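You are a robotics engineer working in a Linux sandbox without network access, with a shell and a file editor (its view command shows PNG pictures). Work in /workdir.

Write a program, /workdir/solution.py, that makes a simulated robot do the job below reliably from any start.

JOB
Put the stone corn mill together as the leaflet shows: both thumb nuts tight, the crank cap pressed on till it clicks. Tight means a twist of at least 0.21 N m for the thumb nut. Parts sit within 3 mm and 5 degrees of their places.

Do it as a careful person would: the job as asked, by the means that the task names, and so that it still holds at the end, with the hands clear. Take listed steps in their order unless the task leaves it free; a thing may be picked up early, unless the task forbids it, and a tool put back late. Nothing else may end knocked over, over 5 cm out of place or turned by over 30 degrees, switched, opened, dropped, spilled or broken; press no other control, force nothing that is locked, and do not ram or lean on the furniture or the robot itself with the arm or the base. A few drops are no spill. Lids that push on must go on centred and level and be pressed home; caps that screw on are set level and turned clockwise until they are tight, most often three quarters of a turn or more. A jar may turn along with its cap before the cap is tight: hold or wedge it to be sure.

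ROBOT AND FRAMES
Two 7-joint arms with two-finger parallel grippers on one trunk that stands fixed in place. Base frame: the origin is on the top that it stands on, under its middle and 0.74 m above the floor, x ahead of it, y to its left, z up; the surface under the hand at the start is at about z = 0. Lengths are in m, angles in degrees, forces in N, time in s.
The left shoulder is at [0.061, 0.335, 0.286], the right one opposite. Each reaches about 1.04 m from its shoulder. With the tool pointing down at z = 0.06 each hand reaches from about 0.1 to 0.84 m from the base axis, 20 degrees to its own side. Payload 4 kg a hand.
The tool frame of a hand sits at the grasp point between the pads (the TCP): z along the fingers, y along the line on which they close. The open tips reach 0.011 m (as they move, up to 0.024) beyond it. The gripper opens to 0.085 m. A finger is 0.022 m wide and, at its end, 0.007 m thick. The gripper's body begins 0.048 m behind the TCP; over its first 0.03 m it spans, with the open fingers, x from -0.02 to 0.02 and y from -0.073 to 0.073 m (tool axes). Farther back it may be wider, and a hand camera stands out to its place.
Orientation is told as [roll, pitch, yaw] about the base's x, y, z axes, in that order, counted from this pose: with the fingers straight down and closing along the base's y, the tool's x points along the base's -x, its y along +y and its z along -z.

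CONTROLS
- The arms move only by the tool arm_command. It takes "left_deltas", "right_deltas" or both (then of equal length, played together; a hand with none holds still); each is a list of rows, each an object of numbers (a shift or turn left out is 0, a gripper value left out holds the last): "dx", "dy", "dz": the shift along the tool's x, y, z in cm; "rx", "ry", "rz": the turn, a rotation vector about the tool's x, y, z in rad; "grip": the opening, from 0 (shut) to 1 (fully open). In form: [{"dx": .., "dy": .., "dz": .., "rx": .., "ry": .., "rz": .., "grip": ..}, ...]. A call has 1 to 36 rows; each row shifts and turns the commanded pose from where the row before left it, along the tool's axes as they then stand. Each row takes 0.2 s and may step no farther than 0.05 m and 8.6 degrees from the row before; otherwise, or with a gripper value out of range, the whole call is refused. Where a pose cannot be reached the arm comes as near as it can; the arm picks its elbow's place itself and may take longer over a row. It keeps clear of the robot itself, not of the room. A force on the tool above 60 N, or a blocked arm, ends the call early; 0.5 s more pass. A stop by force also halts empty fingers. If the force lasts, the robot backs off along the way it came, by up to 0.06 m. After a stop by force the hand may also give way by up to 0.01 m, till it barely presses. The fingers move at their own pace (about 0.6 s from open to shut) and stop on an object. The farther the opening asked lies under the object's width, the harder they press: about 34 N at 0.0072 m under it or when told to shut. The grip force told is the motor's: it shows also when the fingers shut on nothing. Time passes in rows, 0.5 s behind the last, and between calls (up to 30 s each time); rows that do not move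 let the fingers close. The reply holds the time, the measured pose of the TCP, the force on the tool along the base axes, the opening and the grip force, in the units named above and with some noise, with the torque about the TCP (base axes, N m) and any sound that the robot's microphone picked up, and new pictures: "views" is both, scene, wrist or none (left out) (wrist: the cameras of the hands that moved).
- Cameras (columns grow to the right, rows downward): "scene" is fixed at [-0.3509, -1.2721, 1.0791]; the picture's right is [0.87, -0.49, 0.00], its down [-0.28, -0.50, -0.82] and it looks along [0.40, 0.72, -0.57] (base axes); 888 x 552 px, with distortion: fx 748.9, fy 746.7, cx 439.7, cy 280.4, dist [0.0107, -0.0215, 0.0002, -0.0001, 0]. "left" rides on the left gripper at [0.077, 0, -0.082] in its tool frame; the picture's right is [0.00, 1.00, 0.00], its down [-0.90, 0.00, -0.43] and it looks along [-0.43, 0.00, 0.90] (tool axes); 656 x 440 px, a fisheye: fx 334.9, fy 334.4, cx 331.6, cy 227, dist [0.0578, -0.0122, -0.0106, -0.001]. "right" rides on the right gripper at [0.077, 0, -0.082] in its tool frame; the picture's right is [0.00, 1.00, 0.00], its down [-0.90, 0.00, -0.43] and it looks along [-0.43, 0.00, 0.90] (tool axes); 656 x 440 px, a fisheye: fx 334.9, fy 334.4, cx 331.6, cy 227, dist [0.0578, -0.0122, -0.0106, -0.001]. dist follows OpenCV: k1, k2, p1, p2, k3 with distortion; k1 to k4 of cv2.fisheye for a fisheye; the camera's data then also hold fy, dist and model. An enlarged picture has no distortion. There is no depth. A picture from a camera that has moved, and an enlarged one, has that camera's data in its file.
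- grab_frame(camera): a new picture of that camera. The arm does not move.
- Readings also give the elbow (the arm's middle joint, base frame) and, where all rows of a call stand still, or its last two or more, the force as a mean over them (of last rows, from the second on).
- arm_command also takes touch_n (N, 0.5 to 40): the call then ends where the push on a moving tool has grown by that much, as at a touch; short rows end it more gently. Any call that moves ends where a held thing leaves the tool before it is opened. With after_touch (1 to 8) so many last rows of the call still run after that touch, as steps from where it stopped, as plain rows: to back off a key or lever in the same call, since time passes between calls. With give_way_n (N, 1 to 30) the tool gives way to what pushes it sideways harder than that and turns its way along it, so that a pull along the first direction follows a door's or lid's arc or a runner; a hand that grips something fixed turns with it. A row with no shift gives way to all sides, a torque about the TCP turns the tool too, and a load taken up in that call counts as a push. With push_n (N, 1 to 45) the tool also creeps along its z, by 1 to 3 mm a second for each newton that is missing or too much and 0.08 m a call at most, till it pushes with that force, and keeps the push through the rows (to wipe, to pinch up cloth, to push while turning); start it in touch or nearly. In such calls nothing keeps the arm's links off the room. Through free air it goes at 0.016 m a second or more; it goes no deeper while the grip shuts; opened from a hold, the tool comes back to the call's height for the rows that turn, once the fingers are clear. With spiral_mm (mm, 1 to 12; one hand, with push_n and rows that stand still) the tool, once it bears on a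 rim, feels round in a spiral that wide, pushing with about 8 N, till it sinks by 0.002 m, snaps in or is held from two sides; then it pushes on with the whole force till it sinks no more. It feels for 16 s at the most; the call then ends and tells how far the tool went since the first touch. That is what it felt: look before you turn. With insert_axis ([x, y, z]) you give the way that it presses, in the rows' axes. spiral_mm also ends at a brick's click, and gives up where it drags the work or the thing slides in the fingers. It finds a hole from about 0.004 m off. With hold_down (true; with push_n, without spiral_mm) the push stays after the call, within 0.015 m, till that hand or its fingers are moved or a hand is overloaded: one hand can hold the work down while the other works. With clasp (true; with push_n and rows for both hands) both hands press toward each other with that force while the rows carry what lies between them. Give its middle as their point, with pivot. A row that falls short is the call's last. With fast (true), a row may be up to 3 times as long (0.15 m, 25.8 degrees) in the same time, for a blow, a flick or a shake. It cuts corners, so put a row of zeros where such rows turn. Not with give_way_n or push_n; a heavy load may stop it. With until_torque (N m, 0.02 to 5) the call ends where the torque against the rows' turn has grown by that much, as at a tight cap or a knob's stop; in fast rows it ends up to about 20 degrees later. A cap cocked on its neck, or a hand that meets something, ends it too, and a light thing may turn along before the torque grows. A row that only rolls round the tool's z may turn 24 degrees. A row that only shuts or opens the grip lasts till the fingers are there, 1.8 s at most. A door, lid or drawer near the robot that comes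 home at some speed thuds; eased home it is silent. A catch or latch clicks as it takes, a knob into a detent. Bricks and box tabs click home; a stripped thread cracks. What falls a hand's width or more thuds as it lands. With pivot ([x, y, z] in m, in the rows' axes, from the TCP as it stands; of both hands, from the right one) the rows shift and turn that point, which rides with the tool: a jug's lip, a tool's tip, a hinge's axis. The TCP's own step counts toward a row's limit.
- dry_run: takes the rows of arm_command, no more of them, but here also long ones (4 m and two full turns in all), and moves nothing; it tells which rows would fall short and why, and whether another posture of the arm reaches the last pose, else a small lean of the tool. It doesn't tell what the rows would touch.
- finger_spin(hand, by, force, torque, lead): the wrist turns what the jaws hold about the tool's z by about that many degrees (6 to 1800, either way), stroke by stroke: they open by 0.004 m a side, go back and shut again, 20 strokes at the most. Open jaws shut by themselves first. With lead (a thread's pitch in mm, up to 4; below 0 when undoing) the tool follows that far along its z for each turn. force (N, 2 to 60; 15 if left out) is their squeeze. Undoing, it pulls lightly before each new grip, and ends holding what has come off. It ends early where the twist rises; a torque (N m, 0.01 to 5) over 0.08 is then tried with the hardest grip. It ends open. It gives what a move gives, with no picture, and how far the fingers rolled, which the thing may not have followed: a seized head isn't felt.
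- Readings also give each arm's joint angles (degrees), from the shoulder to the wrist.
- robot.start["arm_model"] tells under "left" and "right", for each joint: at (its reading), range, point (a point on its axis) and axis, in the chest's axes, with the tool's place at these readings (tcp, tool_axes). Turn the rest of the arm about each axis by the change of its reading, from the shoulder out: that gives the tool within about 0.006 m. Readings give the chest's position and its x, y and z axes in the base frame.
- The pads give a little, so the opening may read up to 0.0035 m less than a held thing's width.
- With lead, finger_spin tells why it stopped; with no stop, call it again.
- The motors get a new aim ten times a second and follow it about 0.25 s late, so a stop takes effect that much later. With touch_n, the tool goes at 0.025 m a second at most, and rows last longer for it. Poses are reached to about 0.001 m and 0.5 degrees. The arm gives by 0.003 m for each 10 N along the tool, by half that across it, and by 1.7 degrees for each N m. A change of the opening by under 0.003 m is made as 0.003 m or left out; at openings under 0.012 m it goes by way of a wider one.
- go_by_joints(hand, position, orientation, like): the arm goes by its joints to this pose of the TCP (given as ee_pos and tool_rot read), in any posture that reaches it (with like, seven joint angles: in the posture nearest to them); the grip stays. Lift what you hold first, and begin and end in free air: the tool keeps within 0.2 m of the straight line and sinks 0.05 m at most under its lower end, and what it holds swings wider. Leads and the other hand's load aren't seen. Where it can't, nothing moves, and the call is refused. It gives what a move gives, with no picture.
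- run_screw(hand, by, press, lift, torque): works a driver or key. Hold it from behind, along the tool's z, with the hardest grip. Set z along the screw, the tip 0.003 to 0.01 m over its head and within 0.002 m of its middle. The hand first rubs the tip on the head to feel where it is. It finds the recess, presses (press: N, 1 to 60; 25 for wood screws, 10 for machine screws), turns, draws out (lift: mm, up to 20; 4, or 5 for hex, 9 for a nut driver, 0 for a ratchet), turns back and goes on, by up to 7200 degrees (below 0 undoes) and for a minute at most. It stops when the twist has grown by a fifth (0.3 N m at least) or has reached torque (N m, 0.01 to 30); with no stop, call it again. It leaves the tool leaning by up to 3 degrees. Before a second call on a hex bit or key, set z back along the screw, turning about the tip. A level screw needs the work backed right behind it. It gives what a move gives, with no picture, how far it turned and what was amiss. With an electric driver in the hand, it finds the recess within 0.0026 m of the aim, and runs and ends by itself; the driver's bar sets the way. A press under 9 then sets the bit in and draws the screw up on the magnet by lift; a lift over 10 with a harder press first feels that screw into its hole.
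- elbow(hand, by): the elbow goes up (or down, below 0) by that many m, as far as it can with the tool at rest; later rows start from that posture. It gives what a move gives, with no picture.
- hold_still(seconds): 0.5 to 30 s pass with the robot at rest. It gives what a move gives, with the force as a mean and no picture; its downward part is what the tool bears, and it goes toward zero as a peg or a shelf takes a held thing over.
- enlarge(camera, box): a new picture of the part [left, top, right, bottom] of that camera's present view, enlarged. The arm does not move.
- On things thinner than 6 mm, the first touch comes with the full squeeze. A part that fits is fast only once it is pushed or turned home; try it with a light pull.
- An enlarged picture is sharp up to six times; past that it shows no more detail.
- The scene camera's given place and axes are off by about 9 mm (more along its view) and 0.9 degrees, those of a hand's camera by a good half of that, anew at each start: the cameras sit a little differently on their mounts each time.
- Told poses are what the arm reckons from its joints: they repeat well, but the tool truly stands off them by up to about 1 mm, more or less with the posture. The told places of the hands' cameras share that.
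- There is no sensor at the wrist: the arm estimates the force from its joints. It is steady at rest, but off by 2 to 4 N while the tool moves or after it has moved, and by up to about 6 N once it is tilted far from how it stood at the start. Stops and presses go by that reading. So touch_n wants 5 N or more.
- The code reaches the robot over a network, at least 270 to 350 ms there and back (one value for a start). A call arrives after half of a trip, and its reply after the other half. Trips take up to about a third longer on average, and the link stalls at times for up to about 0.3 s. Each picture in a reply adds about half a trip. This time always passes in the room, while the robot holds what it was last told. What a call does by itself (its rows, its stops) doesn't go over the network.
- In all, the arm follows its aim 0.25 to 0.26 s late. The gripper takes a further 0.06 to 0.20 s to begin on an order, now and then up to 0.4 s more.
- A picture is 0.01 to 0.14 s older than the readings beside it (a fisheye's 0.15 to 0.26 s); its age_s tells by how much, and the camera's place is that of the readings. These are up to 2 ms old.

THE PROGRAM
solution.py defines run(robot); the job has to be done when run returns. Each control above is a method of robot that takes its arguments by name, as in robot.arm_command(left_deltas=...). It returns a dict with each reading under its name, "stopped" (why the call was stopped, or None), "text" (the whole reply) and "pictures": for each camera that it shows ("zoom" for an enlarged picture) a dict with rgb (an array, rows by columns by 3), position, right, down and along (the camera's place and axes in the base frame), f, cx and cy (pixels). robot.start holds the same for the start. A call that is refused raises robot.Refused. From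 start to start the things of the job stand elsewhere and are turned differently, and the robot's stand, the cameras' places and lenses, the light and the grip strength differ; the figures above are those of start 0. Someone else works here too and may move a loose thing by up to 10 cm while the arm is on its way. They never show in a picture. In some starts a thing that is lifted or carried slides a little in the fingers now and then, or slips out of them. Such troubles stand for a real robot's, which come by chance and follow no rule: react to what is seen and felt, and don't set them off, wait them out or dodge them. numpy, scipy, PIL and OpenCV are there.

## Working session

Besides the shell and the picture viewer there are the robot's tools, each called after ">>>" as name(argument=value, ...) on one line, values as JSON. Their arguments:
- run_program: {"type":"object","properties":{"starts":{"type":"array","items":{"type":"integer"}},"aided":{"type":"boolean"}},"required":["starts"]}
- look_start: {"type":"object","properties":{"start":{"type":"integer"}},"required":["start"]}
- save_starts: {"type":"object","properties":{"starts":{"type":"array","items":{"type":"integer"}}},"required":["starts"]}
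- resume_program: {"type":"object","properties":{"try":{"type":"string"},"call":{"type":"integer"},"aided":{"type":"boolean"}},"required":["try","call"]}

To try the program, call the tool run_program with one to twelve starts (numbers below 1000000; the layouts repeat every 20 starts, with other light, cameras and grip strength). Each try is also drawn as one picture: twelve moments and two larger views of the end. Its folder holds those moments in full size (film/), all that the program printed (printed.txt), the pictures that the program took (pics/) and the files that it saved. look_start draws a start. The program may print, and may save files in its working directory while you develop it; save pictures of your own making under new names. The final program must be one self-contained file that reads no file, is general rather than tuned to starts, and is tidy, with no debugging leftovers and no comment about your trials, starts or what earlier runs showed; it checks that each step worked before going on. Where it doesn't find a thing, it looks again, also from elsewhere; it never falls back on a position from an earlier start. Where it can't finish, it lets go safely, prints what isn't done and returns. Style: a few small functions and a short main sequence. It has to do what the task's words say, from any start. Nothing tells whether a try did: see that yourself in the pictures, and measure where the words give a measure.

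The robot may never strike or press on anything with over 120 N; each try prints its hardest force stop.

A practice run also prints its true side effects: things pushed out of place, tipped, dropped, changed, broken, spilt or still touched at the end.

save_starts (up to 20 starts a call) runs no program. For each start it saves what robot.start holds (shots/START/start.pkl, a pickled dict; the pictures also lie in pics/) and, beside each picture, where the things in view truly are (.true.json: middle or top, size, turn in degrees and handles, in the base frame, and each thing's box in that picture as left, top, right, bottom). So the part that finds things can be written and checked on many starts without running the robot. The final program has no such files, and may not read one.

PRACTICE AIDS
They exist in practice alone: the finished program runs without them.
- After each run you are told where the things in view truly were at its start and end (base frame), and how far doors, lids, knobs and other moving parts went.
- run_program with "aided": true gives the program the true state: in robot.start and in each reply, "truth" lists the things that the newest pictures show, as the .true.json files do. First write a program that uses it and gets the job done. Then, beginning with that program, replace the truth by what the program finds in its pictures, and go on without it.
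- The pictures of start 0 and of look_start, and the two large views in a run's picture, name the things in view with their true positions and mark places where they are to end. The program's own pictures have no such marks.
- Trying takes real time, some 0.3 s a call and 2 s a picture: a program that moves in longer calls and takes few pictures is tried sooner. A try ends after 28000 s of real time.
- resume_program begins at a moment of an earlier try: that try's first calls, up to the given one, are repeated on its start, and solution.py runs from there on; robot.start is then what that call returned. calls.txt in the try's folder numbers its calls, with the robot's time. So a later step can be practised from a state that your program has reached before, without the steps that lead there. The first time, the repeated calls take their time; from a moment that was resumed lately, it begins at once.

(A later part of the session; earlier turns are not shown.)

```bash
cd /workdir && ls && wc -l src/*.py && cat build.sh && cat src/a_geom.py src/b_shapes.py
```

```text
__pycache__
base.py
build.sh
cal0.py
cal1.py
cam0_left.npy
cam0_right.npy
cam1_left_cam.npy
cam1_left_tcp.npy
cam1_right_cam.npy
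cam1_right_tcp.npy
dev.py
dims.py
dims2.py
dims3.py
ex1.py
ex2.py
ex3.py
ex4.py
fk.py
hough.py
hough2.py
k0.py
lg.sh
m1.py
m2.py
m3.py
m4.py
m5.py
m6.py
mt0.pkl
pics
runs
sheet.py
shots
slips.sh
solution.py
src
src_bak1
start0
sv.py
t1.py
t2.py
t3.py
t4.py
t5.py
t6.py
t7.py
t8.py
t8b.py
t9.py
v
v0.py
  153 src/a_geom.py
   91 src/b_shapes.py
  131 src/c_vision.py
   63 src/c_xsurvey.py
  144 src/d_hand.py
  114 src/e_plan.py
  370 src/f_job.py
   85 src/y_debug.py
 1151 total
#!/bin/bash
# build.sh [main.py] : development build
cat src/[a-h]_*.py src/y_debug.py $1 > solution.py
python3 -m py_compile solution.py
"""Assemble the stone corn mill in the leaflet's order, guided by the hand cameras.

Poses are 4x4 matrices in the base frame (m, degrees); shapes are written in mm.
"""
from dataclasses import dataclass, field

import cv2
import numpy as np
from numpy.linalg import inv, norm
from scipy.spatial.transform import Rotation


class Trouble(Exception):
    """A step did not work out."""


# ------------------------------------------------------------------ geometry

def frame(at=(0, 0, 0), turn=(0, 0, 0)):
    """Pose from a place and a rotation vector in degrees."""
    pose = np.eye(4)
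    pose[:3, :3] = cv2.Rodrigues(np.radians(np.array(turn, float)))[0]
    pose[:3, 3] = at
    return pose


def upright(at, yaw=0.0):
    return frame(at, (0, 0, yaw))


def tool(at, facing, tilt=0.0):
    """Fingers down, camera on the side `facing`, wrist leaning that way by `tilt`."""
    return upright(at, facing) @ frame(turn=(0, tilt, 0)) @ np.diag([1.0, -1, -1, 1])


def apply(pose, points):
    return np.asarray(points) @ pose[:3, :3].T + pose[:3, 3]


def raised(pose, by):
    return frame((0, 0, by)) @ pose


def turn_of(pose):
    return Rotation.from_matrix(pose[:3, :3]).as_rotvec(degrees=True)


def bearing(vector):
    return np.degrees(np.arctan2(vector[1], vector[0]))


def heading(pose):
    return bearing(pose[:3, 0])


def lean(pose):
    """Angle between a part's axis and the vertical."""
    return np.degrees(np.arccos(np.clip(pose[2, 2], -1, 1)))


def wrap(angle, period=360):
    return (angle + period / 2) % period - period / 2


def inside(polygon, u, v):
    hit = np.zeros(u.shape, bool)
    for (a, b), (c, d) in zip(polygon, np.roll(polygon, 1, 0)):
        if b != d:
            hit ^= ((b > v) != (d > v)) & (u < a + (c - a) * (v - b) / (d - b))
    return hit


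def segment(start, end):
    """Points along a straight edge, and its direction at each."""
    start, end = np.array(start), np.array(end)
    length = norm(end - start)
    points = np.linspace(start, end, int(6 + min(length, 0.06) * 400))[1:-1]
    return points, np.tile((end - start) / length, (len(points), 1))


class Lathe:
    """A solid of revolution, given by its (radius, height) profile."""

    def __init__(self, *profile, at=(0, 0)):
        self.profile, self.at = np.array(profile) / 1000, np.array([*at, 0]) / 1000

    def holds(self, points):
        return inside(self.profile, norm((points - self.at)[..., :2], axis=-1), points[..., 2])

    def discs(self):
        return self.at + self.profile[:, 1:] * (0, 0, 1), self.profile[:, 0]

    def skin(self):
        a = np.radians(np.arange(0, 360, 30))
        return np.vstack([self.at + np.stack([r * np.cos(a), r * np.sin(a), z + 0 * a], 1) for r, z in self.profile])

    def edges(self, eye):
        towards = eye - self.at
        for (r, z), (next_r, next_z) in zip(self.profile, np.roll(self.profile, -1, 0)):
            if r > 0:
                a = np.linspace(0, 2 * np.pi, int(20 + r * 1500), endpoint=False)
                yield (self.at + np.stack([r * np.cos(a), r * np.sin(a), z + 0 * a], 1),
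                       np.stack([-np.sin(a), np.cos(a), 0 * a], 1))
            if r == next_r and next_z > z and 0 < r < norm(towards[:2]):
                half = np.degrees(np.arccos(r / norm(towards[:2])))
                for side in (half, -half):
                    rim = upright(self.at, bearing(towards) + side)
                    yield segment(*apply(rim, [(r, 0, z), (r, 0, next_z)]))


class Block:
    """An upright box between two corners."""

    def __init__(self, low, high):
        self.low, self.high = np.array(low) / 1000, np.array(high) / 1000

    def holds(self, points):
        return ((points > self.low) & (points < self.high)).all(-1)

    def grid(self, spacing):
        counts = np.ceil((self.high - self.low) / spacing).astype(int) + 1
        return np.stack(np.meshgrid(*map(np.linspace, self.low, self.high, counts)), -1).reshape(-1, 3)

    def discs(self):
        points = self.grid(0.012)
        return points, np.full(len(points), 0.001)

    def skin(self):
        points = self.grid((0.014, 0.014, 0.04))
        return points[((points == self.low) | (points == self.high)).any(1)]

    def edges(self, eye):
        (x0, y0, z0), (x1, y1, z1) = self.low, self.high
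        corners = [(x0, y0), (x1, y0), (x1, y1), (x0, y1)]
        for a, b in zip(corners, corners[1:] + corners[:1]):
            yield segment((*a, z1), (*b, z1))
            if z1 - z0 > 0.01:
                yield segment((*a, z0), (*a, z1))


def hidden(shape, points, eye):
    """Which of the points the shape hides from the eye."""
    rays = (eye - points) / norm(eye - points, axis=1, keepdims=True)
    samples = points[:, None] + rays[:, None] * np.geomspace(0.0006, 0.1, 50)[:, None]
    return np.any([solid.holds(samples).any(1) for solid in shape], 0)


def outline(shape, eye):
    """The shape's edge points that the eye sees, and their directions."""
    points, along = map(np.vstack, zip(*[edge for solid in shape for edge in solid.edges(eye)]))
    seen = ~hidden(shape, points, eye)
    return points[seen], along[seen]


# ------------------------------------------------------------------ the mill

BOARD = 0.012  # height of the parts board
STUD = 96  # from the mill's axis to each stud
PITCH = 0.00125  # of the studs' thread
TIGHT, HARD = 0.21, 0.5  # N m: what a thumb nut needs, and the most that it is given
HOLDER = (110, 165)  # the board's socket for the spindle, from the foot
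DARK, BRASS, RED = 2, 3, 4  # a survey's channels, after the two for edges

PLATE = [Block((-75, -115, 17), (75, 115, 18))]
FOOT = [Lathe((6.2, 18), (22, 18), (22, 53.4), (21.4, 54), (8.2, 54), (6.2, 52))] + [
    Lathe((0, 18), (11, 18), (11, 74), (4, 74), (4, 130.4), (3, 132), (0, 132), at=(0, y)) for y in (STUD, -STUD)]
FIXTURES = [Lathe((0, 0), (r, 0), (r, top), at=at) for at, r, top in (
    [(HOLDER, 11, 35), ((30, 165), 8, 20), ((-130, -160), 6, 16), ((-130, -210), 6, 16)]  # on the board
    + [((-120, -495), 35, 62), ((-100, -585), 35, 62), ((0, 0), 75, 16), ((0, 60), 80, 16), ((0, -60), 80, 16)]
    + [((240 + 0.5 * z, y), 50, z) for z in (50, 120, 190, 255) for y in range(-330, 331, 60)])]  # the leaflet
ROBOT = np.array([(0.06, 0.33, 0.055, 0.4), (0.06, -0.33, 0.055, 0.4), (0, 0, 0.07, 0.4)])
ROOM = (0.34, 0.49)  # how far from the foot the wrist may go, for the walls
PLAY = 4.5  # how far the crank can droop or turn on the spindle's square
GAPE = 0.006  # room on each side of a part when the fingers come or go
PAN = [Lathe((23.5, 0), (73, 0), (76, 29.5), (74.5, 29.5), (71.5, 2), (25.5, 2), (25.5, 13.5), (23.5, 13.5))]
SPINDLE = [Lathe((0, 0), (6, 0), (6, 144), (0, 144)), Block((-4, -4, 144), (4, 4, 159)),
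           Lathe((0, 159), (3, 159), (3, 167.8), (1.8, 169), (0, 169))]
HEAD = [Lathe((0, 132), (6, 132), (6, 144), (0, 144))] + SPINDLE[1:]
LOWER = [Lathe((6.5, 0), (50, 0), (50, 19.4), (12.8, 20), (12.6, 34), (7.5, 34), (6.5, 33))]
UPPER = [Lathe((14.5, 0), (50, 0), (50, 20.3), (26, 21.2), (26, 34.4), (25.4, 35), (15.5, 35), (14.5, 34))]
WORM = [Lathe((6.55, 0), (9.4, 0), (9, 58), (7.55, 58), (6.55, 57))]
SLEEVE = [Lathe((4.5, 0), (10, 0), (10, 35.8), (5.5, 36), (4.5, 35))]
HOPPER = [Lathe((13, 0), (16, 0), (16, 7), (58, 33.7), (58, 46), (55, 46), (55, 35), (13, 8))] + [
    solid for s in (1, -1) for solid in (
        Lathe((5, 0), (13.6, 0), (13.6, 5.6), (5.6, 5.6), (5, 4.4), at=(s * STUD, 0)),
        Block((min(s * 16, s * 86), -11, 0), (max(s * 16, s * 86), 11, 4)))]
NUT = [Lathe((4.35, 0), (9.5, 0), (9.5, 4), (13.5, 5), (13.5, 16), (13, 17), (4.35, 17))]
CRANK = [Lathe((0, 0), (12, 0), (12, 11.6), (0, 12)), Block((-4.3, -4.3, 11), (4.3, 4.3, 12)),
         Block((9, -8, 0), (90, 8, 8)), Lathe((0, 8), (12.6, 12), (12.6, 41), (0, 44), at=(81, 0))]
CAP = [Lathe((0, 0), (11, 0), (11, 14.2), (0, 16))]


@dataclass
class Grip:
    """Where a part may be gripped (mm, in its own frame)."""
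    at: tuple  # how far down the fingertips reach
    width: float
    tilts: tuple = (0, 10, 20, 30, 40)
    facings: tuple = tuple(range(0, 360, 15))

    def pose(self, facing, tilt):
        sine = np.sin(np.radians(tilt))
        at = np.array(self.at) / 1000 + (0, 0, 0.011 * (1 - abs(sine)) * abs(sine))
        return tool(at, facing, tilt) @ frame((-0.011 * sine, 0, -tip(self.width / 1000)))


@dataclass(eq=False)
class Part:
    name: str
    shape: list
    tint: tuple  # its colour, and where that shows
    seat: tuple  # where its base belongs (mm, in the foot's frame)
    entry: float  # how far above the seat it first meets what it goes on to (mm)
    grip: Grip
    spare: Grip = None  # for moving it to where the proper grip is possible
    yaws: tuple = ()  # its headings on the seat; none if it is round
    turns: tuple = (0,)  # how far off its heading may be before a close look
    pose: np.ndarray = None
    home: bool = False


def parts():
    """The parts in the leaflet's order.

    Those on the spindle take up their play on the side away from the crank, which offsets its droop.
    """
    return [
        Part('pan', PAN, (), (0, 0, 18), 36, Grip((0, 0, 4), 52, (0, 10))),
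        Part('spindle', SPINDLE, (), (0, 0, 18), 36, Grip((0, 0, 106), 12, (0,)),
             yaws=(0, 90, 180, 270), turns=(0, 15, -15, 30, -30, 45)),
        Part('lower stone', LOWER, (), (2.3, 0, 54), 133, Grip((0, 0, 23.5), 25.5, (30, 35))),
        Part('upper stone', UPPER, (BRASS, Lathe((20, 35))), (0.8, 0, 74.5), 112.5, Grip((0, 0, 23.5), 52, (30, 35))),
        Part('worm', WORM, (DARK, Lathe((2, 58))), (1, 0, 88), 99, Grip((0, 0, 37), 23, (0,)), Grip((0, 0, 30), 23)),
        *[Part('sleeve', SLEEVE, (DARK, Lathe((6, 30))), (0, y, 74), 58, Grip((0, 0, 16), 20)) for y in (STUD, -STUD)],
        Part('hopper', HOPPER, (), (0, 0, 110), 77, Grip((0, 56.5, 36.5), 4, (0,), (0, 180)),
             yaws=(90, 270), turns=(0, 3, -3)),
        *[Part('thumb nut', NUT, (BRASS, Lathe((11, 12))), (0, y, 115.5), 16.5, Grip((0, 0, 6), 27, (0,)), Grip((0, 0, 4), 27))
          for y in (STUD, -STUD)],
        Part('crank', CRANK, (RED, Lathe((8, 12))), (1.5, 0, 162), 25, Grip((0, 0, 1.5), 24, (0,), (0, 180)),
             Grip((81, 0, 16), 26), yaws=(180,), turns=(0, 3, -3, 6, -6, 9, -9, 12, -12)),
        Part('cap', CAP, (DARK, Lathe((6, 12))), (1.7, 0, 177), 10, Grip((0, 0, 3), 22, (0,)), Grip((0, 0, 3), 22))]


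SEARCH_ORDER = ('upper stone', 'pan', 'hopper', 'lower stone', 'crank', 'thumb nut', 'sleeve', 'worm', 'cap')
```

```bash
cd /workdir && cat src/c_vision.py src/c_xsurvey.py
```

```text
# ------------------------------------------------------------------ vision

MOUNT = frame((0.077, 0, -0.082), (0, -25.5, 0)) @ upright((0, 0, 0), 90)  # camera in the tool's frame


def sample(image, pixels):
    u, v = np.moveaxis(pixels.astype('f4'), -1, 0)
    return cv2.remap(image, u, v, cv2.INTER_LINEAR)


class View:
    """A picture from a hand's camera, with the tool's pose when it was taken."""

    def __init__(self, picture, tool_pose, mount=MOUNT, fingers=()):
        self.lens, self.tool, self.mount, self.fingers = picture, tool_pose, mount, fingers
        self.rgb = picture['rgb'].astype('f4')

    def pixels(self, points):
        """Where points, given in the camera's frame, lie in the picture."""
        lens, (x, y, z) = self.lens, np.moveaxis(points, -1, 0)
        scale = 1 / np.maximum(z, 1e-6)
        if lens.get('model') == 'fisheye':
            r = np.hypot(x, y) + 1e-12
            angle = np.arctan2(r, z)
            scale = angle * np.polyval([*lens['dist'][::-1], 1], angle ** 2) / r
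        return np.stack([lens['f'] * x * scale + lens['cx'],
                         lens.get('fy', lens['f']) * y * scale + lens['cy']], -1)

    def clear(self):
        """1 where the picture is not taken up by the fingers."""
        mask = np.ones(self.rgb.shape[:2], 'u1')
        for solid in self.fingers:
            cv2.fillConvexPoly(mask, cv2.convexHull(self.pixels(apply(inv(self.mount), solid.skin())).astype('i4')), 0)
        return cv2.erode(mask, np.ones((13, 13)), borderValue=0).astype('f4')

    def trace(self, shape, pose):
        """The visible edge points of a shape at that pose in the camera's frame, their pixels and normals."""
        points, along = outline(shape, inv(pose)[:3, 3])
        pixels = self.pixels(apply(pose, points))
        tangents = self.pixels(apply(pose, points + 1e-4 * along)) - pixels
        normals = tangents[:, ::-1] * (-1, 1) / (norm(tangents, axis=1, keepdims=True) + 1e-12)
        seen = ((pixels > 3) & (pixels < np.array(self.rgb.shape[1::-1]) - 4)).all(1)
        if self.fingers:
            seen &= ~hidden(self.fingers, apply(MOUNT @ pose, points), MOUNT[:3, 3])
        return points[seen], pixels[seen], normals[seen]

    def snap(self, pixels, normals, reach):
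        """How far along each normal the best edge lies, and how clear it is (0 to 1)."""
        image = cv2.GaussianBlur(self.rgb, (0, 0), max(0.8, reach / 10))
        steps = np.linspace(-reach, reach, 25)
        lines = pixels[:, None] + steps[:, None] * normals[:, None]
        profile = sum(sample(image, lines + k * normals[:, None, ::-1] * (1, -1)) for k in (-2, 0, 2)) / 3
        slope = norm(profile[:, 2:] - profile[:, :-2], axis=2) * 6 / min(reach, 10)
        before, here, after = slope[:, :-2], slope[:, 1:-1], slope[:, 2:]
        peaks = here * (here >= before) * (here >= after)
        best = np.arange(len(pixels)), np.argmax(peaks * np.exp(-3 * (steps[2:-2] / reach) ** 2), 1)
        between = 0.5 * (before - after)[best] / np.minimum((before - 2 * here + after)[best], -1e-6)
        return steps[2 + best[1]] + np.clip(between, -1, 1) * reach / 12, peaks[best] ** 2 / (peaks[best] ** 2 + 9)

    def best_shift(self, pixels, normals, reach):
        """The shift of an outline, up to `reach` pixels, that lays it best on the picture's edges."""
        step = max(1.0, reach / 20)
        field_ = edge_field(self.rgb, step)
        shifts = np.mgrid[-20:21, -20:21].reshape(2, -1).T * reach / 20
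        found = sample(field_, pixels + shifts[:, None])
        return shifts[np.argmax((found * doubled(normals)).sum((1, 2)))]


def doubled(directions):
    """Directions at twice their angle, so that opposite ones agree."""
    x, y = np.moveaxis(directions, -1, 0)
    return np.stack([x * x - y * y, 2 * x * y], -1)


def edge_field(rgb, blur):
    """The doubled direction across the edge at each pixel; clear edges have length 1."""
    image = cv2.GaussianBlur(rgb, (0, 0), max(0.8, blur / 2))
    slope = np.stack(np.gradient(image, axis=(1, 0)), -1) * max(1, blur / 2)
    return cv2.GaussianBlur(doubled(slope).sum(2) / ((slope ** 2).sum((2, 3))[..., None] + 16), (0, 0), blur / 1.5)


def fit(shape, views, place, slack, reach):
    """Lay the shape's edges on those in the views.

    place(values, view) is the shape's pose in that view's camera, `slack` tells how far from
    zero each value may lie, and `reach` (m) how far off the outline may be at first.
    Returns the values and the share of the outline that was found.
    """
    slack, values = np.array(slack, float), np.zeros(len(slack))
    for round_, window in enumerate((0, 14, 10, 7, 5, 4, 3, 3)):
        rows, misses, weights = [], [], []
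        for view in views:
            pose = place(values, view)
            points, pixels, normals = view.trace(shape, pose)
            if len(points) < 10:
                continue
            per_m = view.lens['f'] / norm(apply(pose, points), axis=1).mean()
            if round_ == 0:
                miss, weight = normals @ view.best_shift(pixels, normals, reach * per_m), np.ones(len(points))
            else:
                miss, weight = view.snap(pixels, normals, np.clip(window * per_m / 8000, 3, window))
            nudged = [view.pixels(apply(place(values + d, view), points)) for d in np.diag(slack / 100)]
            rows.append(((np.array(nudged) - pixels) * normals).sum(2).T * 100)
            misses.append(miss)
            weights.append(weight)
        if not rows:
            return values, 0.0
        rows, misses, weights = map(np.concatenate, (rows, misses, weights))
        step, left = np.zeros(len(slack)), misses
        for _ in range(5):
            trust = weights / (1 + (left / (window / 3 or 1e3)) ** 2) ** 2 / 20
            step = np.linalg.solve(rows.T * trust @ rows + np.eye(len(slack)),
                                   rows.T * trust @ misses - values / slack)
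            left = misses - rows @ step
        values += step * slack
    return values, float(np.mean(weights * (abs(left) < 1.3)))


def refine(shape, view, guesses, axes, slack, reach):
    """The pose near one of the guesses that fits the view best, and how well it does.

    `slack` is for shifts along and turns about `axes`. The first guess is the likeliest.
    """
    def moved(guess, values):
        return axes @ frame(values[:3], values[3:]) @ inv(axes) @ guess

    fits = [fit(shape, [view], lambda v, view: inv(view.tool @ view.mount) @ moved(guess, v), slack, reach)
            for guess in guesses]
    best = np.argmax([quality + 0.07 * (k == 0) for k, (_, quality) in enumerate(fits)])
    return moved(guesses[best], fits[best][0]), fits[best][1]


def colours(rgb):
    """How dark, brassy and red each pixel is (0 to 1), given its colour relative to the board's."""
    red, green, blue = np.moveaxis(np.log(rgb + 0.03), -1, 0)
    return np.clip(np.dstack([-1.6 * np.maximum(red, green) - 0.5,
                              3 * (green - blue) - 0.6 - 3 * np.maximum(red - green - 0.4, 0),
                              4 * (red - green) - 1]), 0, 1)


class Survey:
    """Several views, laid over each other on level planes above the bench."""
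    STEP = 0.002
    GRID = np.moveaxis(np.mgrid[0.05:0.68:STEP, -0.68:0.68:STEP, 0:1], 0, -1)[:, :, 0]

    def __init__(self, views):
        self.views, self.layers = views, {}

    def layer(self, height):
        """The edge directions and colours that the views agree on at that height (mm)."""
        if height not in self.layers:
            total, weight = 0, 0.1
            for view in self.views:
                seen = apply(inv(view.tool @ view.mount), self.GRID + (0, 0, height / 1000))
                pixels = view.pixels(seen)
                image = sample(view.rgb / np.median(view.rgb[100:250], (0, 1)), pixels)
                trust = (sample(view.clear(), pixels) * (seen[..., 2] / norm(seen, axis=2)).clip(0) ** 2)[..., None]
                total, weight = total + trust * np.dstack([edge_field(image * 90, 1), colours(image)]), weight + trust
            self.layers[height] = (total / weight).astype('f4')
        return self.layers[height]

    def match(self, points, wanted):
        """For each place, how well the layers show what is wanted at those points around it."""
        total, heights = 0, np.round(points[:, 2] * 500).astype(int) * 2
        cells = np.round(points[:, :2] / self.STEP).astype(int)
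        reach = abs(cells).max()
        for height in set(heights):
            kernel = np.zeros((2 * reach + 1, 2 * reach + 1, 5), 'f4')
            np.add.at(kernel, tuple((cells[heights == height] + reach).T), wanted[heights == height])
            total = total + sum(cv2.filter2D(self.layer(height)[..., k], -1, kernel[..., k], borderType=0)
                                for k in range(5) if kernel[..., k].any())
        return total / len(points)

    def likeness(self, shape, tint, stance):
        """For each place, how much it looks like the shape in that stance."""
        points, along = outline(shape, apply(inv(stance), (0, 0, 1)))
        points, along = apply(stance, points), along @ stance[:3, :3].T
        level = abs(along[:, 2]) < 0.5
        score = self.match(points[level], np.pad(doubled(along[level, :2] * (1, -1)), ((0, 0), (0, 3))))
        if tint:
            patch = apply(stance, tint[1].skin())
            score *= 0.3 + 0.7 * self.match(patch, np.tile(np.eye(5)[tint[0]], (len(patch), 1)))
        return score

    def find(self, shape, tint, stances):
        """The pose that looks most like the shape, or None; each stance comes with a map of its odds."""
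        best, pose = 0.2, None
        for stance, where in stances:
            score = self.likeness(shape, tint, stance) * where
            if score.max() > best:
                best, pose = score.max(), frame(self.GRID.reshape(-1, 3)[score.argmax()]) @ stance
        note('found', best, None if pose is None else pose[:3, 3] * 1000, None if pose is None else heading(pose))
        return pose
```

```bash
cd /workdir && cat src/d_hand.py src/e_plan.py src/y_debug.py
```

```text
# ------------------------------------------------------------------ arms

WRIST = 0.3095  # behind the TCP


def tip(width):
    """How far the fingertips reach beyond the TCP at that opening."""
    return 0.011 + 0.95 * (np.sqrt(0.0571 ** 2 - (width / 2 - 0.0049) ** 2) - 0.043)


def gripper(width):
    """The hand as boxes in the tool's frame: the fingers and their links, then the body and camera."""
    half, end = width * 500, tip(width) * 1000
    finger = [(11, half, half + 8, end - 37, end), (14, half + 2, half + 22, end - 54, end - 37),
              (18, min(half + 2, 12), min(half + 40, 73), -70, end - 54)]
    return [Block((-x, min(s * a, s * b), back), (x, max(s * a, s * b), front))
            for s in (1, -1) for x, a, b, back, front in finger] + [
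        Block((-18, -66, -100), (18, 66, -48)), Lathe((0, -200), (42, -200), (39, -100), (0, -100)),
        Block((-53, -18, -122), (-30, 18, -82)), Block((36, -8, -130), (66, 8, -102)),
        Block((64, -18, -116), (103, 18, -81)), Block((36, -46, -166), (86, 46, -141))]


def row(step):
    values = (*step[:3, 3] * 100, *np.radians(turn_of(step)))
    return dict(zip(('dx', 'dy', 'dz', 'rx', 'ry', 'rz'), map(float, values)))


class Hand:
    def __init__(self, robot, side):
        self.robot, self.side, self.reply = robot, side, robot.start
        self.sign = 1 if side == 'left' else -1
        self.shoulder = np.array([0.06, 0.33 * self.sign, 0.286])
        self.lens = View(robot.start['pictures'][side], None)
        self.mount = MOUNT  # refined by calibrate
        self.mill = None  # the foot's pose as this arm reckons it
        self.aim = self.pose  # the commanded pose, from which rows count
        self.sounds = []

    def call(self, control, **arguments):
        self.reply = getattr(self.robot, control)(**arguments)
        self.sounds += filter(None, [self.reply.get('heard')])
        miss = inv(self.aim) @ self.pose
        lost = self.reply['stopped'] or norm(miss[:3, 3]) > 0.0015 or norm(turn_of(miss)) > 1
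        self.aim = self.pose if lost else self.aim @ frame(miss[:3, 3] / 3, turn_of(miss) / 3)
        return self.reply['stopped']

    def read(self, name):
        return np.array(self.reply[f'{self.side}_{name}'])

    @property
    def pose(self):
        pose = frame(self.read('ee_pos'))
        pose[:3, :3] = Rotation.from_euler('xyz', self.read('tool_rot'), degrees=True).as_matrix() * (-1, 1, -1)
        return pose

    def posture(self, pose):
        """The joint angles that reach a pose with the elbow up."""
        upper, fore = 0.4208, 0.3144
        wrist = apply(pose, (0, 0, -WRIST)) - self.shoulder
        far = np.clip(norm(wrist), 0.11, 0.735)
        lift = np.degrees(np.arccos(wrist[2] / norm(wrist))
                          - np.arccos((upper ** 2 + far ** 2 - fore ** 2) / (2 * upper * far)))
        bend = np.degrees(np.arccos((far ** 2 - upper ** 2 - fore ** 2) / (2 * upper * fore)))
        rest = inv(upright((0, 0, 0), bearing(wrist)) @ frame(turn=(0, lift + bend, 0))) @ pose
        roll, pitch = bearing(rest[:, 2]), lean(rest)
        spin = bearing((-rest[2, 0], rest[2, 1]))
        return wrap(np.array([-self.sign * bearing(wrist), lift, 0, bend,
                              self.sign * roll, pitch, self.sign * (spin + 180)]))

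    def strain(self, pose):
        """How near a pose brings the arm to its limits: 1 is too near."""
        angles = self.posture(pose)
        return max(abs(angles[3] - 86) / 55, angles[5] / 110, abs(angles[6]) / 155, abs(angles[4]) / 80)

    def line(self, start, end, step):
        """Poses along a straight line; the hand turns the way that the wrist allows."""
        arm = [bearing(pose[:3, 3] - self.shoulder) for pose in (start, end)]
        spin = wrap(heading(end) - arm[1]) + arm[1] - wrap(heading(start) - arm[0]) - arm[0]
        rest = turn_of(inv(start) @ upright((0, 0, 0), -spin) @ end)
        shift = end[:3, 3] - start[:3, 3]
        count = int(max(norm(shift) / step, (abs(spin) + norm(rest)) / 8)) + 1
        return [upright(start[:3, 3] + share * shift, share * spin) @ frame(-start[:3, 3]) @ start
                @ frame(turn=share * rest) for share in np.arange(1, count + 1) / count]

    def send(self, rows, **options):
        return self.call('arm_command', **{f'{self.side}_deltas': rows}, **options)

    def follow(self, path, **options):
        for first in range(0, len(path) - 1, 36):
            piece = path[first:first + 37]
            self.aim = piece[-1]
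            if self.send([row(inv(a) @ b) for a, b in zip(piece, piece[1:])], **options):
                break
        return self.reply['stopped'] or ''

    def move(self, *goals, step=0.03, **options):
        """Go through the goals, with a short rest at each; returns why it ended early, if it did."""
        path = [self.aim]
        for goal in goals:
            path += self.line(path[-1], goal, step) + [goal]
        stopped = self.follow(path, **options)
        if 'left the tool' in stopped:
            raise Trouble('the part slipped out of the fingers')
        if 'blocked' in stopped or 'limit' in stopped:
            reached = np.argmin([norm((pose - self.pose) * (0.1, 0.1, 0.1, 1)) for pose in path])
            self.follow([self.aim] + self.line(self.aim, path[max(reached - 3, 0)], step))
            raise Trouble(f'the {self.side} arm met something and backed off')
        return stopped

    def go(self, *goals, step=0.03):
        """A move through free air, which has to arrive."""
        for way in (goals, goals[-1:]):
            self.move(*way, step=step)
            miss = inv(goals[-1]) @ self.pose
            if norm(miss[:3, 3]) < 0.002 and norm(turn_of(miss)) < 1.5:
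                return
            if norm(miss[:3, 3]) > 0.015:
                break
        raise Trouble(f'the {self.side} arm did not get where it was to go')

    def swing(self, pose):
        """Go by the joints, into the elbow-up posture."""
        angles = Rotation.from_matrix(pose[:3, :3] * (-1, 1, -1)).as_euler('xyz', degrees=True)
        self.call('go_by_joints', hand=self.side, position=pose[:3, 3].tolist(), orientation=angles.tolist(),
                  like=self.posture(pose).tolist())

    def set_fingers(self, width):
        self.send([{'grip': float(np.clip(width / 0.085, 0, 1))}, {}])

    def look(self, shape=None, pose=None, margin=0.01):
        """A picture of all that the camera sees, or an enlarged one of a shape at that pose."""
        if shape is None:
            picture = self.robot.grab_frame(camera=self.side)['pictures'][self.side]
        else:
            seen = inv(self.pose @ self.mount) @ pose
            points = apply(seen, outline(shape, inv(seen)[:3, 3])[0])
            pixels, rim = self.lens.pixels(points), margin / norm(points, axis=1).mean() * self.lens.lens['f']
            box = np.clip([pixels.min(0) - rim, pixels.max(0) + rim], 0, self.lens.rgb.shape[1::-1])
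            if (box[1] - box[0]).min() < 20:
                return self.look()
            picture = self.robot.enlarge(camera=self.side, box=box.astype(int).ravel().tolist())['pictures']['zoom']
        return View(picture, self.pose, self.mount, gripper(self.read('width'))[:7])


# ------------------------------------------------------------------ planning

def posts(shape, pose):
    """A shape as upright cylinders: rows of x, y, radius and top."""
    rows = []
    for solid in shape:
        centres, radii = solid.discs()
        centres = apply(pose, centres)
        rows += [np.c_[centres[:, :2], radii, centres[:, 2] + radii * np.sin(np.radians(lean(pose)))]]
    return np.vstack(rows)


def skin(shape):
    """Points on a shape that stand for it when looking for collisions."""
    return np.vstack([solid.skin() for solid in shape])


class Bench:
    """What is known of the mill, the parts and the things around them."""

    def __init__(self, robot):
        self.hands = [Hand(robot, 'left'), Hand(robot, 'right')]
        self.parts, self.mill, self.load = parts(), None, None

    def identify(self, views):
        """Find the loose parts in the views, the easiest to tell first."""
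        survey = Survey(views)
        x, y, _ = np.moveaxis(abs(apply(inv(self.mill), survey.GRID)), -1, 0)
        floors = (BOARD, (x < 0.17) & (y < 0.395)), (0, 0.8 * ((x > 0.17) | (y > 0.395)))
        free = (x < 0.22) & (y < 0.45) & ((x > 0.078) | (y > 0.118))
        for name in SEARCH_ORDER:
            for part in [part for part in self.parts if part.name == name and not part.home]:
                part.pose = survey.find(part.shape, part.tint, (
                    (upright((0, 0, z), yaw), free * odds) for z, odds in floors
                    for yaw in (range(0, 360, 5) if part.yaws else [0])))
                for *at, radius, _ in [] if part.pose is None else posts(part.shape, part.pose):
                    free &= norm(survey.GRID[..., :2] - at, axis=2) > radius + 0.007

    def obstacles(self, but=None):
        things = [(FOOT + FIXTURES, self.mill)] + [
            (part.shape, part.pose) for part in self.parts if part is not but and part.pose is not None]
        return np.vstack([posts(*thing) for thing in things] + [ROBOT])

    def gaps(self, points, obstacles):
        """For each point and obstacle, how far the point is beside it and above it."""
        beside = norm(points[:, None, :2] - obstacles[:, :2], axis=2) - obstacles[:, 2]
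        return beside, points[:, 2:] - obstacles[:, 3]

    def clearance(self, points, obstacles):
        return np.maximum(*self.gaps(points, obstacles)).min()

    def travel(self, hand, goal, load=None):
        """Rise over all that lies on the way, cross over and come down to the goal."""
        start, obstacles = hand.pose, self.obstacles(but=load and load.part)
        points = skin(gripper(hand.read('width')))
        if load:
            points = np.vstack([points, apply(load.held, skin(load.part.shape))])
        height = 0
        for pose in [start] + hand.line(start, goal, 0.02):
            beside, above = self.gaps(apply(pose, points), obstacles)
            height = max(height, pose[2, 3] + 0.03 - above[beside < 0.015].min(initial=1))
        hand.go(*[raised(pose, max(height - pose[2, 3], 0)) for pose in (start, goal)], goal)

    def choose(self, part, grip, places):
        """The hand, grasp and place that leave the most room, both where the part is and where it goes."""
        obstacles, points = self.obstacles(but=part), skin(gripper(grip.width / 1000 + 2 * GAPE))

        def walled(hand, *poses):
            wrists = [apply(inv(self.mill) @ pose, (0, 0, -WRIST)) for pose in [poses[0]] + hand.line(*poses, 0.1)]
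            return (np.abs(wrists)[:, :2] > ROOM).any()

        def cost(hand, pose):
            strain = max(hand.strain(pose), hand.strain(raised(pose, max(0.25 - pose[2, 3], 0.08))))
            room = self.clearance(apply(pose, points), obstacles) if strain < 1 and not walled(hand, pose, pose) else 0
            if room < 0.001:
                return np.inf
            across = max(0, -hand.sign * pose[1, 3] - 0.1)
            return strain ** 4 + (hand.posture(pose)[6] / 130) ** 2 + 0.004 / room + 4 * across

        options = []
        for hand in self.hands:
            for tilt in grip.tilts:
                taking = {facing: cost(hand, part.pose @ grip.pose(facing, tilt)) for facing in grip.facings}
                for facing in sorted(taking, key=taking.get)[:None if part.yaws else 1]:
                    hold = grip.pose(facing, tilt)
                    options += [(taking[facing] + cost(hand, place @ hold) + tilt / 40, hand, hold, place)
                                for place in places(hand) if taking[facing] < np.inf]
        for total, hand, hold, place in sorted(options, key=lambda option: option[0]):
            if total < np.inf and not walled(hand, part.pose @ hold, place @ hold):
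                return hand, hold, place
        return None

    def free_places(self, part):
        """Poses on a free patch of the board, near the part and in easy reach."""
        obstacles, points = self.obstacles(but=part), skin(part.shape)

        def cost(place):
            room = self.clearance(apply(place, points), obstacles)
            near = min(norm((place[:3, 3] - hand.shoulder)[:2]) for hand in self.hands)
            return norm(place[:3, 3] - part.pose[:3, 3]) + 0.004 / max(room, 1e-6) + 5 * max(0, 0.3 - near)

        yaws = (135, 180, 225) if part.yaws else range(0, 360, 15)
        spots = [self.mill @ frame((x, y, 0)) for x in np.arange(-0.14, 0.141, 0.02) for y in np.arange(-0.36, 0.361, 0.02)]
        if part.yaws:
            return sorted((spot @ upright((0, 0, 0), yaw) for spot in spots for yaw in yaws), key=cost)[:12]
        spot = min(spots, key=cost)
        return [spot @ upright((0, 0, 0), yaw) for yaw in yaws]


def seats(part, mill):
    """The poses in which a part is at home."""
    return [mill @ upright(np.array(part.seat) / 1000, yaw) for yaw in part.yaws or range(0, 360, 15)]


# ================================================================== development only
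import pickle, os, time, json, builtins, traceback
from PIL import Image
np.set_printoptions(precision=2, suppress=True, linewidth=220)
CALLS, TRUTH = [0], {}
def log(*a, end='\n'):
    with open('log.txt', 'a') as f: builtins.print(*a, file=f, end=end)
def print(*a):
    log('PRINT', *a); builtins.print(*a)
def note(*a):
    log('   ', *[np.round(np.array(x, float), 2).tolist() if not isinstance(x, str) and x is not None else x for x in a])
_call = Hand.call
def call(self, control, **k):
    aim = self.aim; s = _call(self, control, **k); CALLS[0] += 1
    d = ((self.pose[:3, 3] - aim[:3, 3]) * 1000).round(1).tolist()
    r = self.reply
    rows = k.get(self.side + '_deltas', [])
    opts = {a: b for a, b in k.items() if not a.endswith('deltas') and a not in ('like', 'position', 'orientation', 'hand', 'insert_axis')}
    if rows and 'grip' in rows[0]: opts['grip'] = round(rows[0]['grip'] * 85, 1)
    extra = {a: b for a, b in r.items() if not a.startswith(('left', 'right', 'chest', 'stopped')) and a not in ('text', 'clock', 'pictures', 'truth', 'stopped', 'arm_model')}
    log(f"#{CALLS[0]} t{r['clock']:.0f} {self.side[0]} {'' if control == 'arm_command' else control}{opts or ''} p{(self.read('ee_pos') * 1000).round(1).tolist()} d{d} F{self.read('ft_force').round().astype(int).tolist()} w{self.read('width') * 1000:.1f} ey{self.read('elbow')[1] - (self.mill[1, 3] if self.mill is not None else 0):.2f} q{self.read('joint angles').round().astype(int).tolist()} {(s or '')[:150].replace('the force on the tool changed by as much as was asked; the commanded pose now lies on the row', 'TOUCH')} {extra or ''}")
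    if 'push_n' in k: log('    TEXT', [l for l in r['text'].split('\n') if not l.startswith(('left', 'right', 'chest', 'clock'))])
    return s
Hand.call = call
class Spy:
    def __init__(self, robot): self.robot = robot
    def __getattr__(self, name):
        f = getattr(self.robot, name)
        if not callable(f) or isinstance(f, type): return f
        def g(**k):
            r = f(**k); Spy.last = r; return r
        return g
_look = Hand.look
def look(self, *a, **k):
    n = CALLS[0]; v = _look(self, *a, **k)
    if CALLS[0] == n: CALLS[0] += 1
    v.n, v.side, v.width, v.truth = CALLS[0], self.side, float(self.read('width')), Spy.last.get('truth', [])
    pickle.dump(dict(v.lens, tool=v.tool, side=self.side, mount=self.mount, width=v.width, n=v.n, truth=v.truth), open(f'v{v.n:03d}.pkl', 'wb'))
    return v
Hand.look = look
NAMES = {'PAN': 'masa pan', 'SPINDLE': 'mill spindle', 'HEAD': 'mill spindle', 'LOWER': 'lower millstone', 'UPPER': 'upper millstone', 'WORM': 'feed worm', 'SLEEVE': 'spacer sleeve', 'HOPPER': 'mill hopper', 'NUT': 'thumb nut', 'CRANK': 'mill crank', 'CAP': 'crank cap'}
MID = {'PAN': 15, 'SPINDLE': 84.5, 'HEAD': 84.5, 'LOWER': 17, 'UPPER': 17.5, 'WORM': 29, 'SLEEVE': 18, 'HOPPER': 23, 'NUT': 8.5, 'CRANK': 22, 'CAP': 8}
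_refine = refine
def refine(shape, v, guesses, axes, slack, reach):
    found, q = _refine(shape, v, guesses, axes, slack, reach)
    im = v.lens['rgb'].copy(); pose = inv(v.tool @ v.mount) @ found
    for u in v.trace(shape, pose)[1]: cv2.circle(im, (int(u[0] * 8), int(u[1] * 8)), 7, (0, 255, 255), -1, cv2.LINE_AA, 3)
    Image.fromarray(im).save(f'o{v.n:03d}.jpg', quality=88)
    name = [k for k, s in globals().items() if s is shape and k.isupper()]
    pickle.dump(dict(shape=name, pose=pose, guesses=guesses, axes=axes, q=q, slack=slack, reach=reach), open(f'f{v.n:03d}.pkl', 'wb'))
    log(f'    (o{v.n:03d})', end='')
    if name and name[0] in NAMES:
        mid = apply(found, (0.041 * (name[0] == 'CRANK'), 0, MID[name[0]] / 1000))
        ts = [t for t in v.truth if t['name'] == NAMES[name[0]]]
        if ts:
            t = min(ts, key=lambda t: norm(t['centre'] - mid)); log(f" [true-seen {((t['centre'] - mid) * 1000).round(1).tolist()} tilt {t['tilt']} yaw {t['yaw']:.0f} seen {heading(found):.0f}]", end='')
    return found, q
def save_state(bench, name):
    pickle.dump(dict(calls=CALLS[0], mill=bench.mill, poses=[(p.pose, p.home) for p in bench.parts], hands=[(h.mount, h.mill) for h in bench.hands], lens=[h.lens.lens for h in bench.hands]), open(f'state_{name}.pkl', 'wb'))
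    log(f'== state {name} after call {CALLS[0]}')
def load_state(robot, path):
    s = pickle.load(open(path, 'rb'))
    robot.start['pictures'] = dict(zip(('left', 'right'), s['lens']))
    bench = Bench(Spy(robot)); bench.mill = s['mill']; CALLS[0] = s['calls']
    for p, x in zip(bench.parts, s['poses']): p.pose, p.home = x
    for h, x in zip(bench.hands, s['hands']): h.mount, h.mill = x
    return bench
_fit_part = fit_part
def fit_part(bench, part):
    note('=====', part.name); save_state(bench, CALLS[0]); _fit_part(bench, part)
_recover = recover
def recover(bench, part):
    for t in bench.hands[0].robot.grab_frame(camera='scene').get('truth', []):
        if part.name.split()[-1] in t['name']: log('NOW', t['name'], t['centre'], 'yaw', t['yaw'], 'tilt', t['tilt'])
    CALLS[0] += 1; note('===== recover', part.name); save_state(bench, CALLS[0]); _recover(bench, part)
_run = run
def run(robot):
    try:
        _run(Spy(robot))
        if 'truth' in robot.start:
            for t in robot.grab_frame(camera='scene')['truth']: log('END', t['name'], t['centre'], 'yaw', t['yaw'], 'tilt', t['tilt'])
    except Exception:
        log(traceback.format_exc()); raise
```

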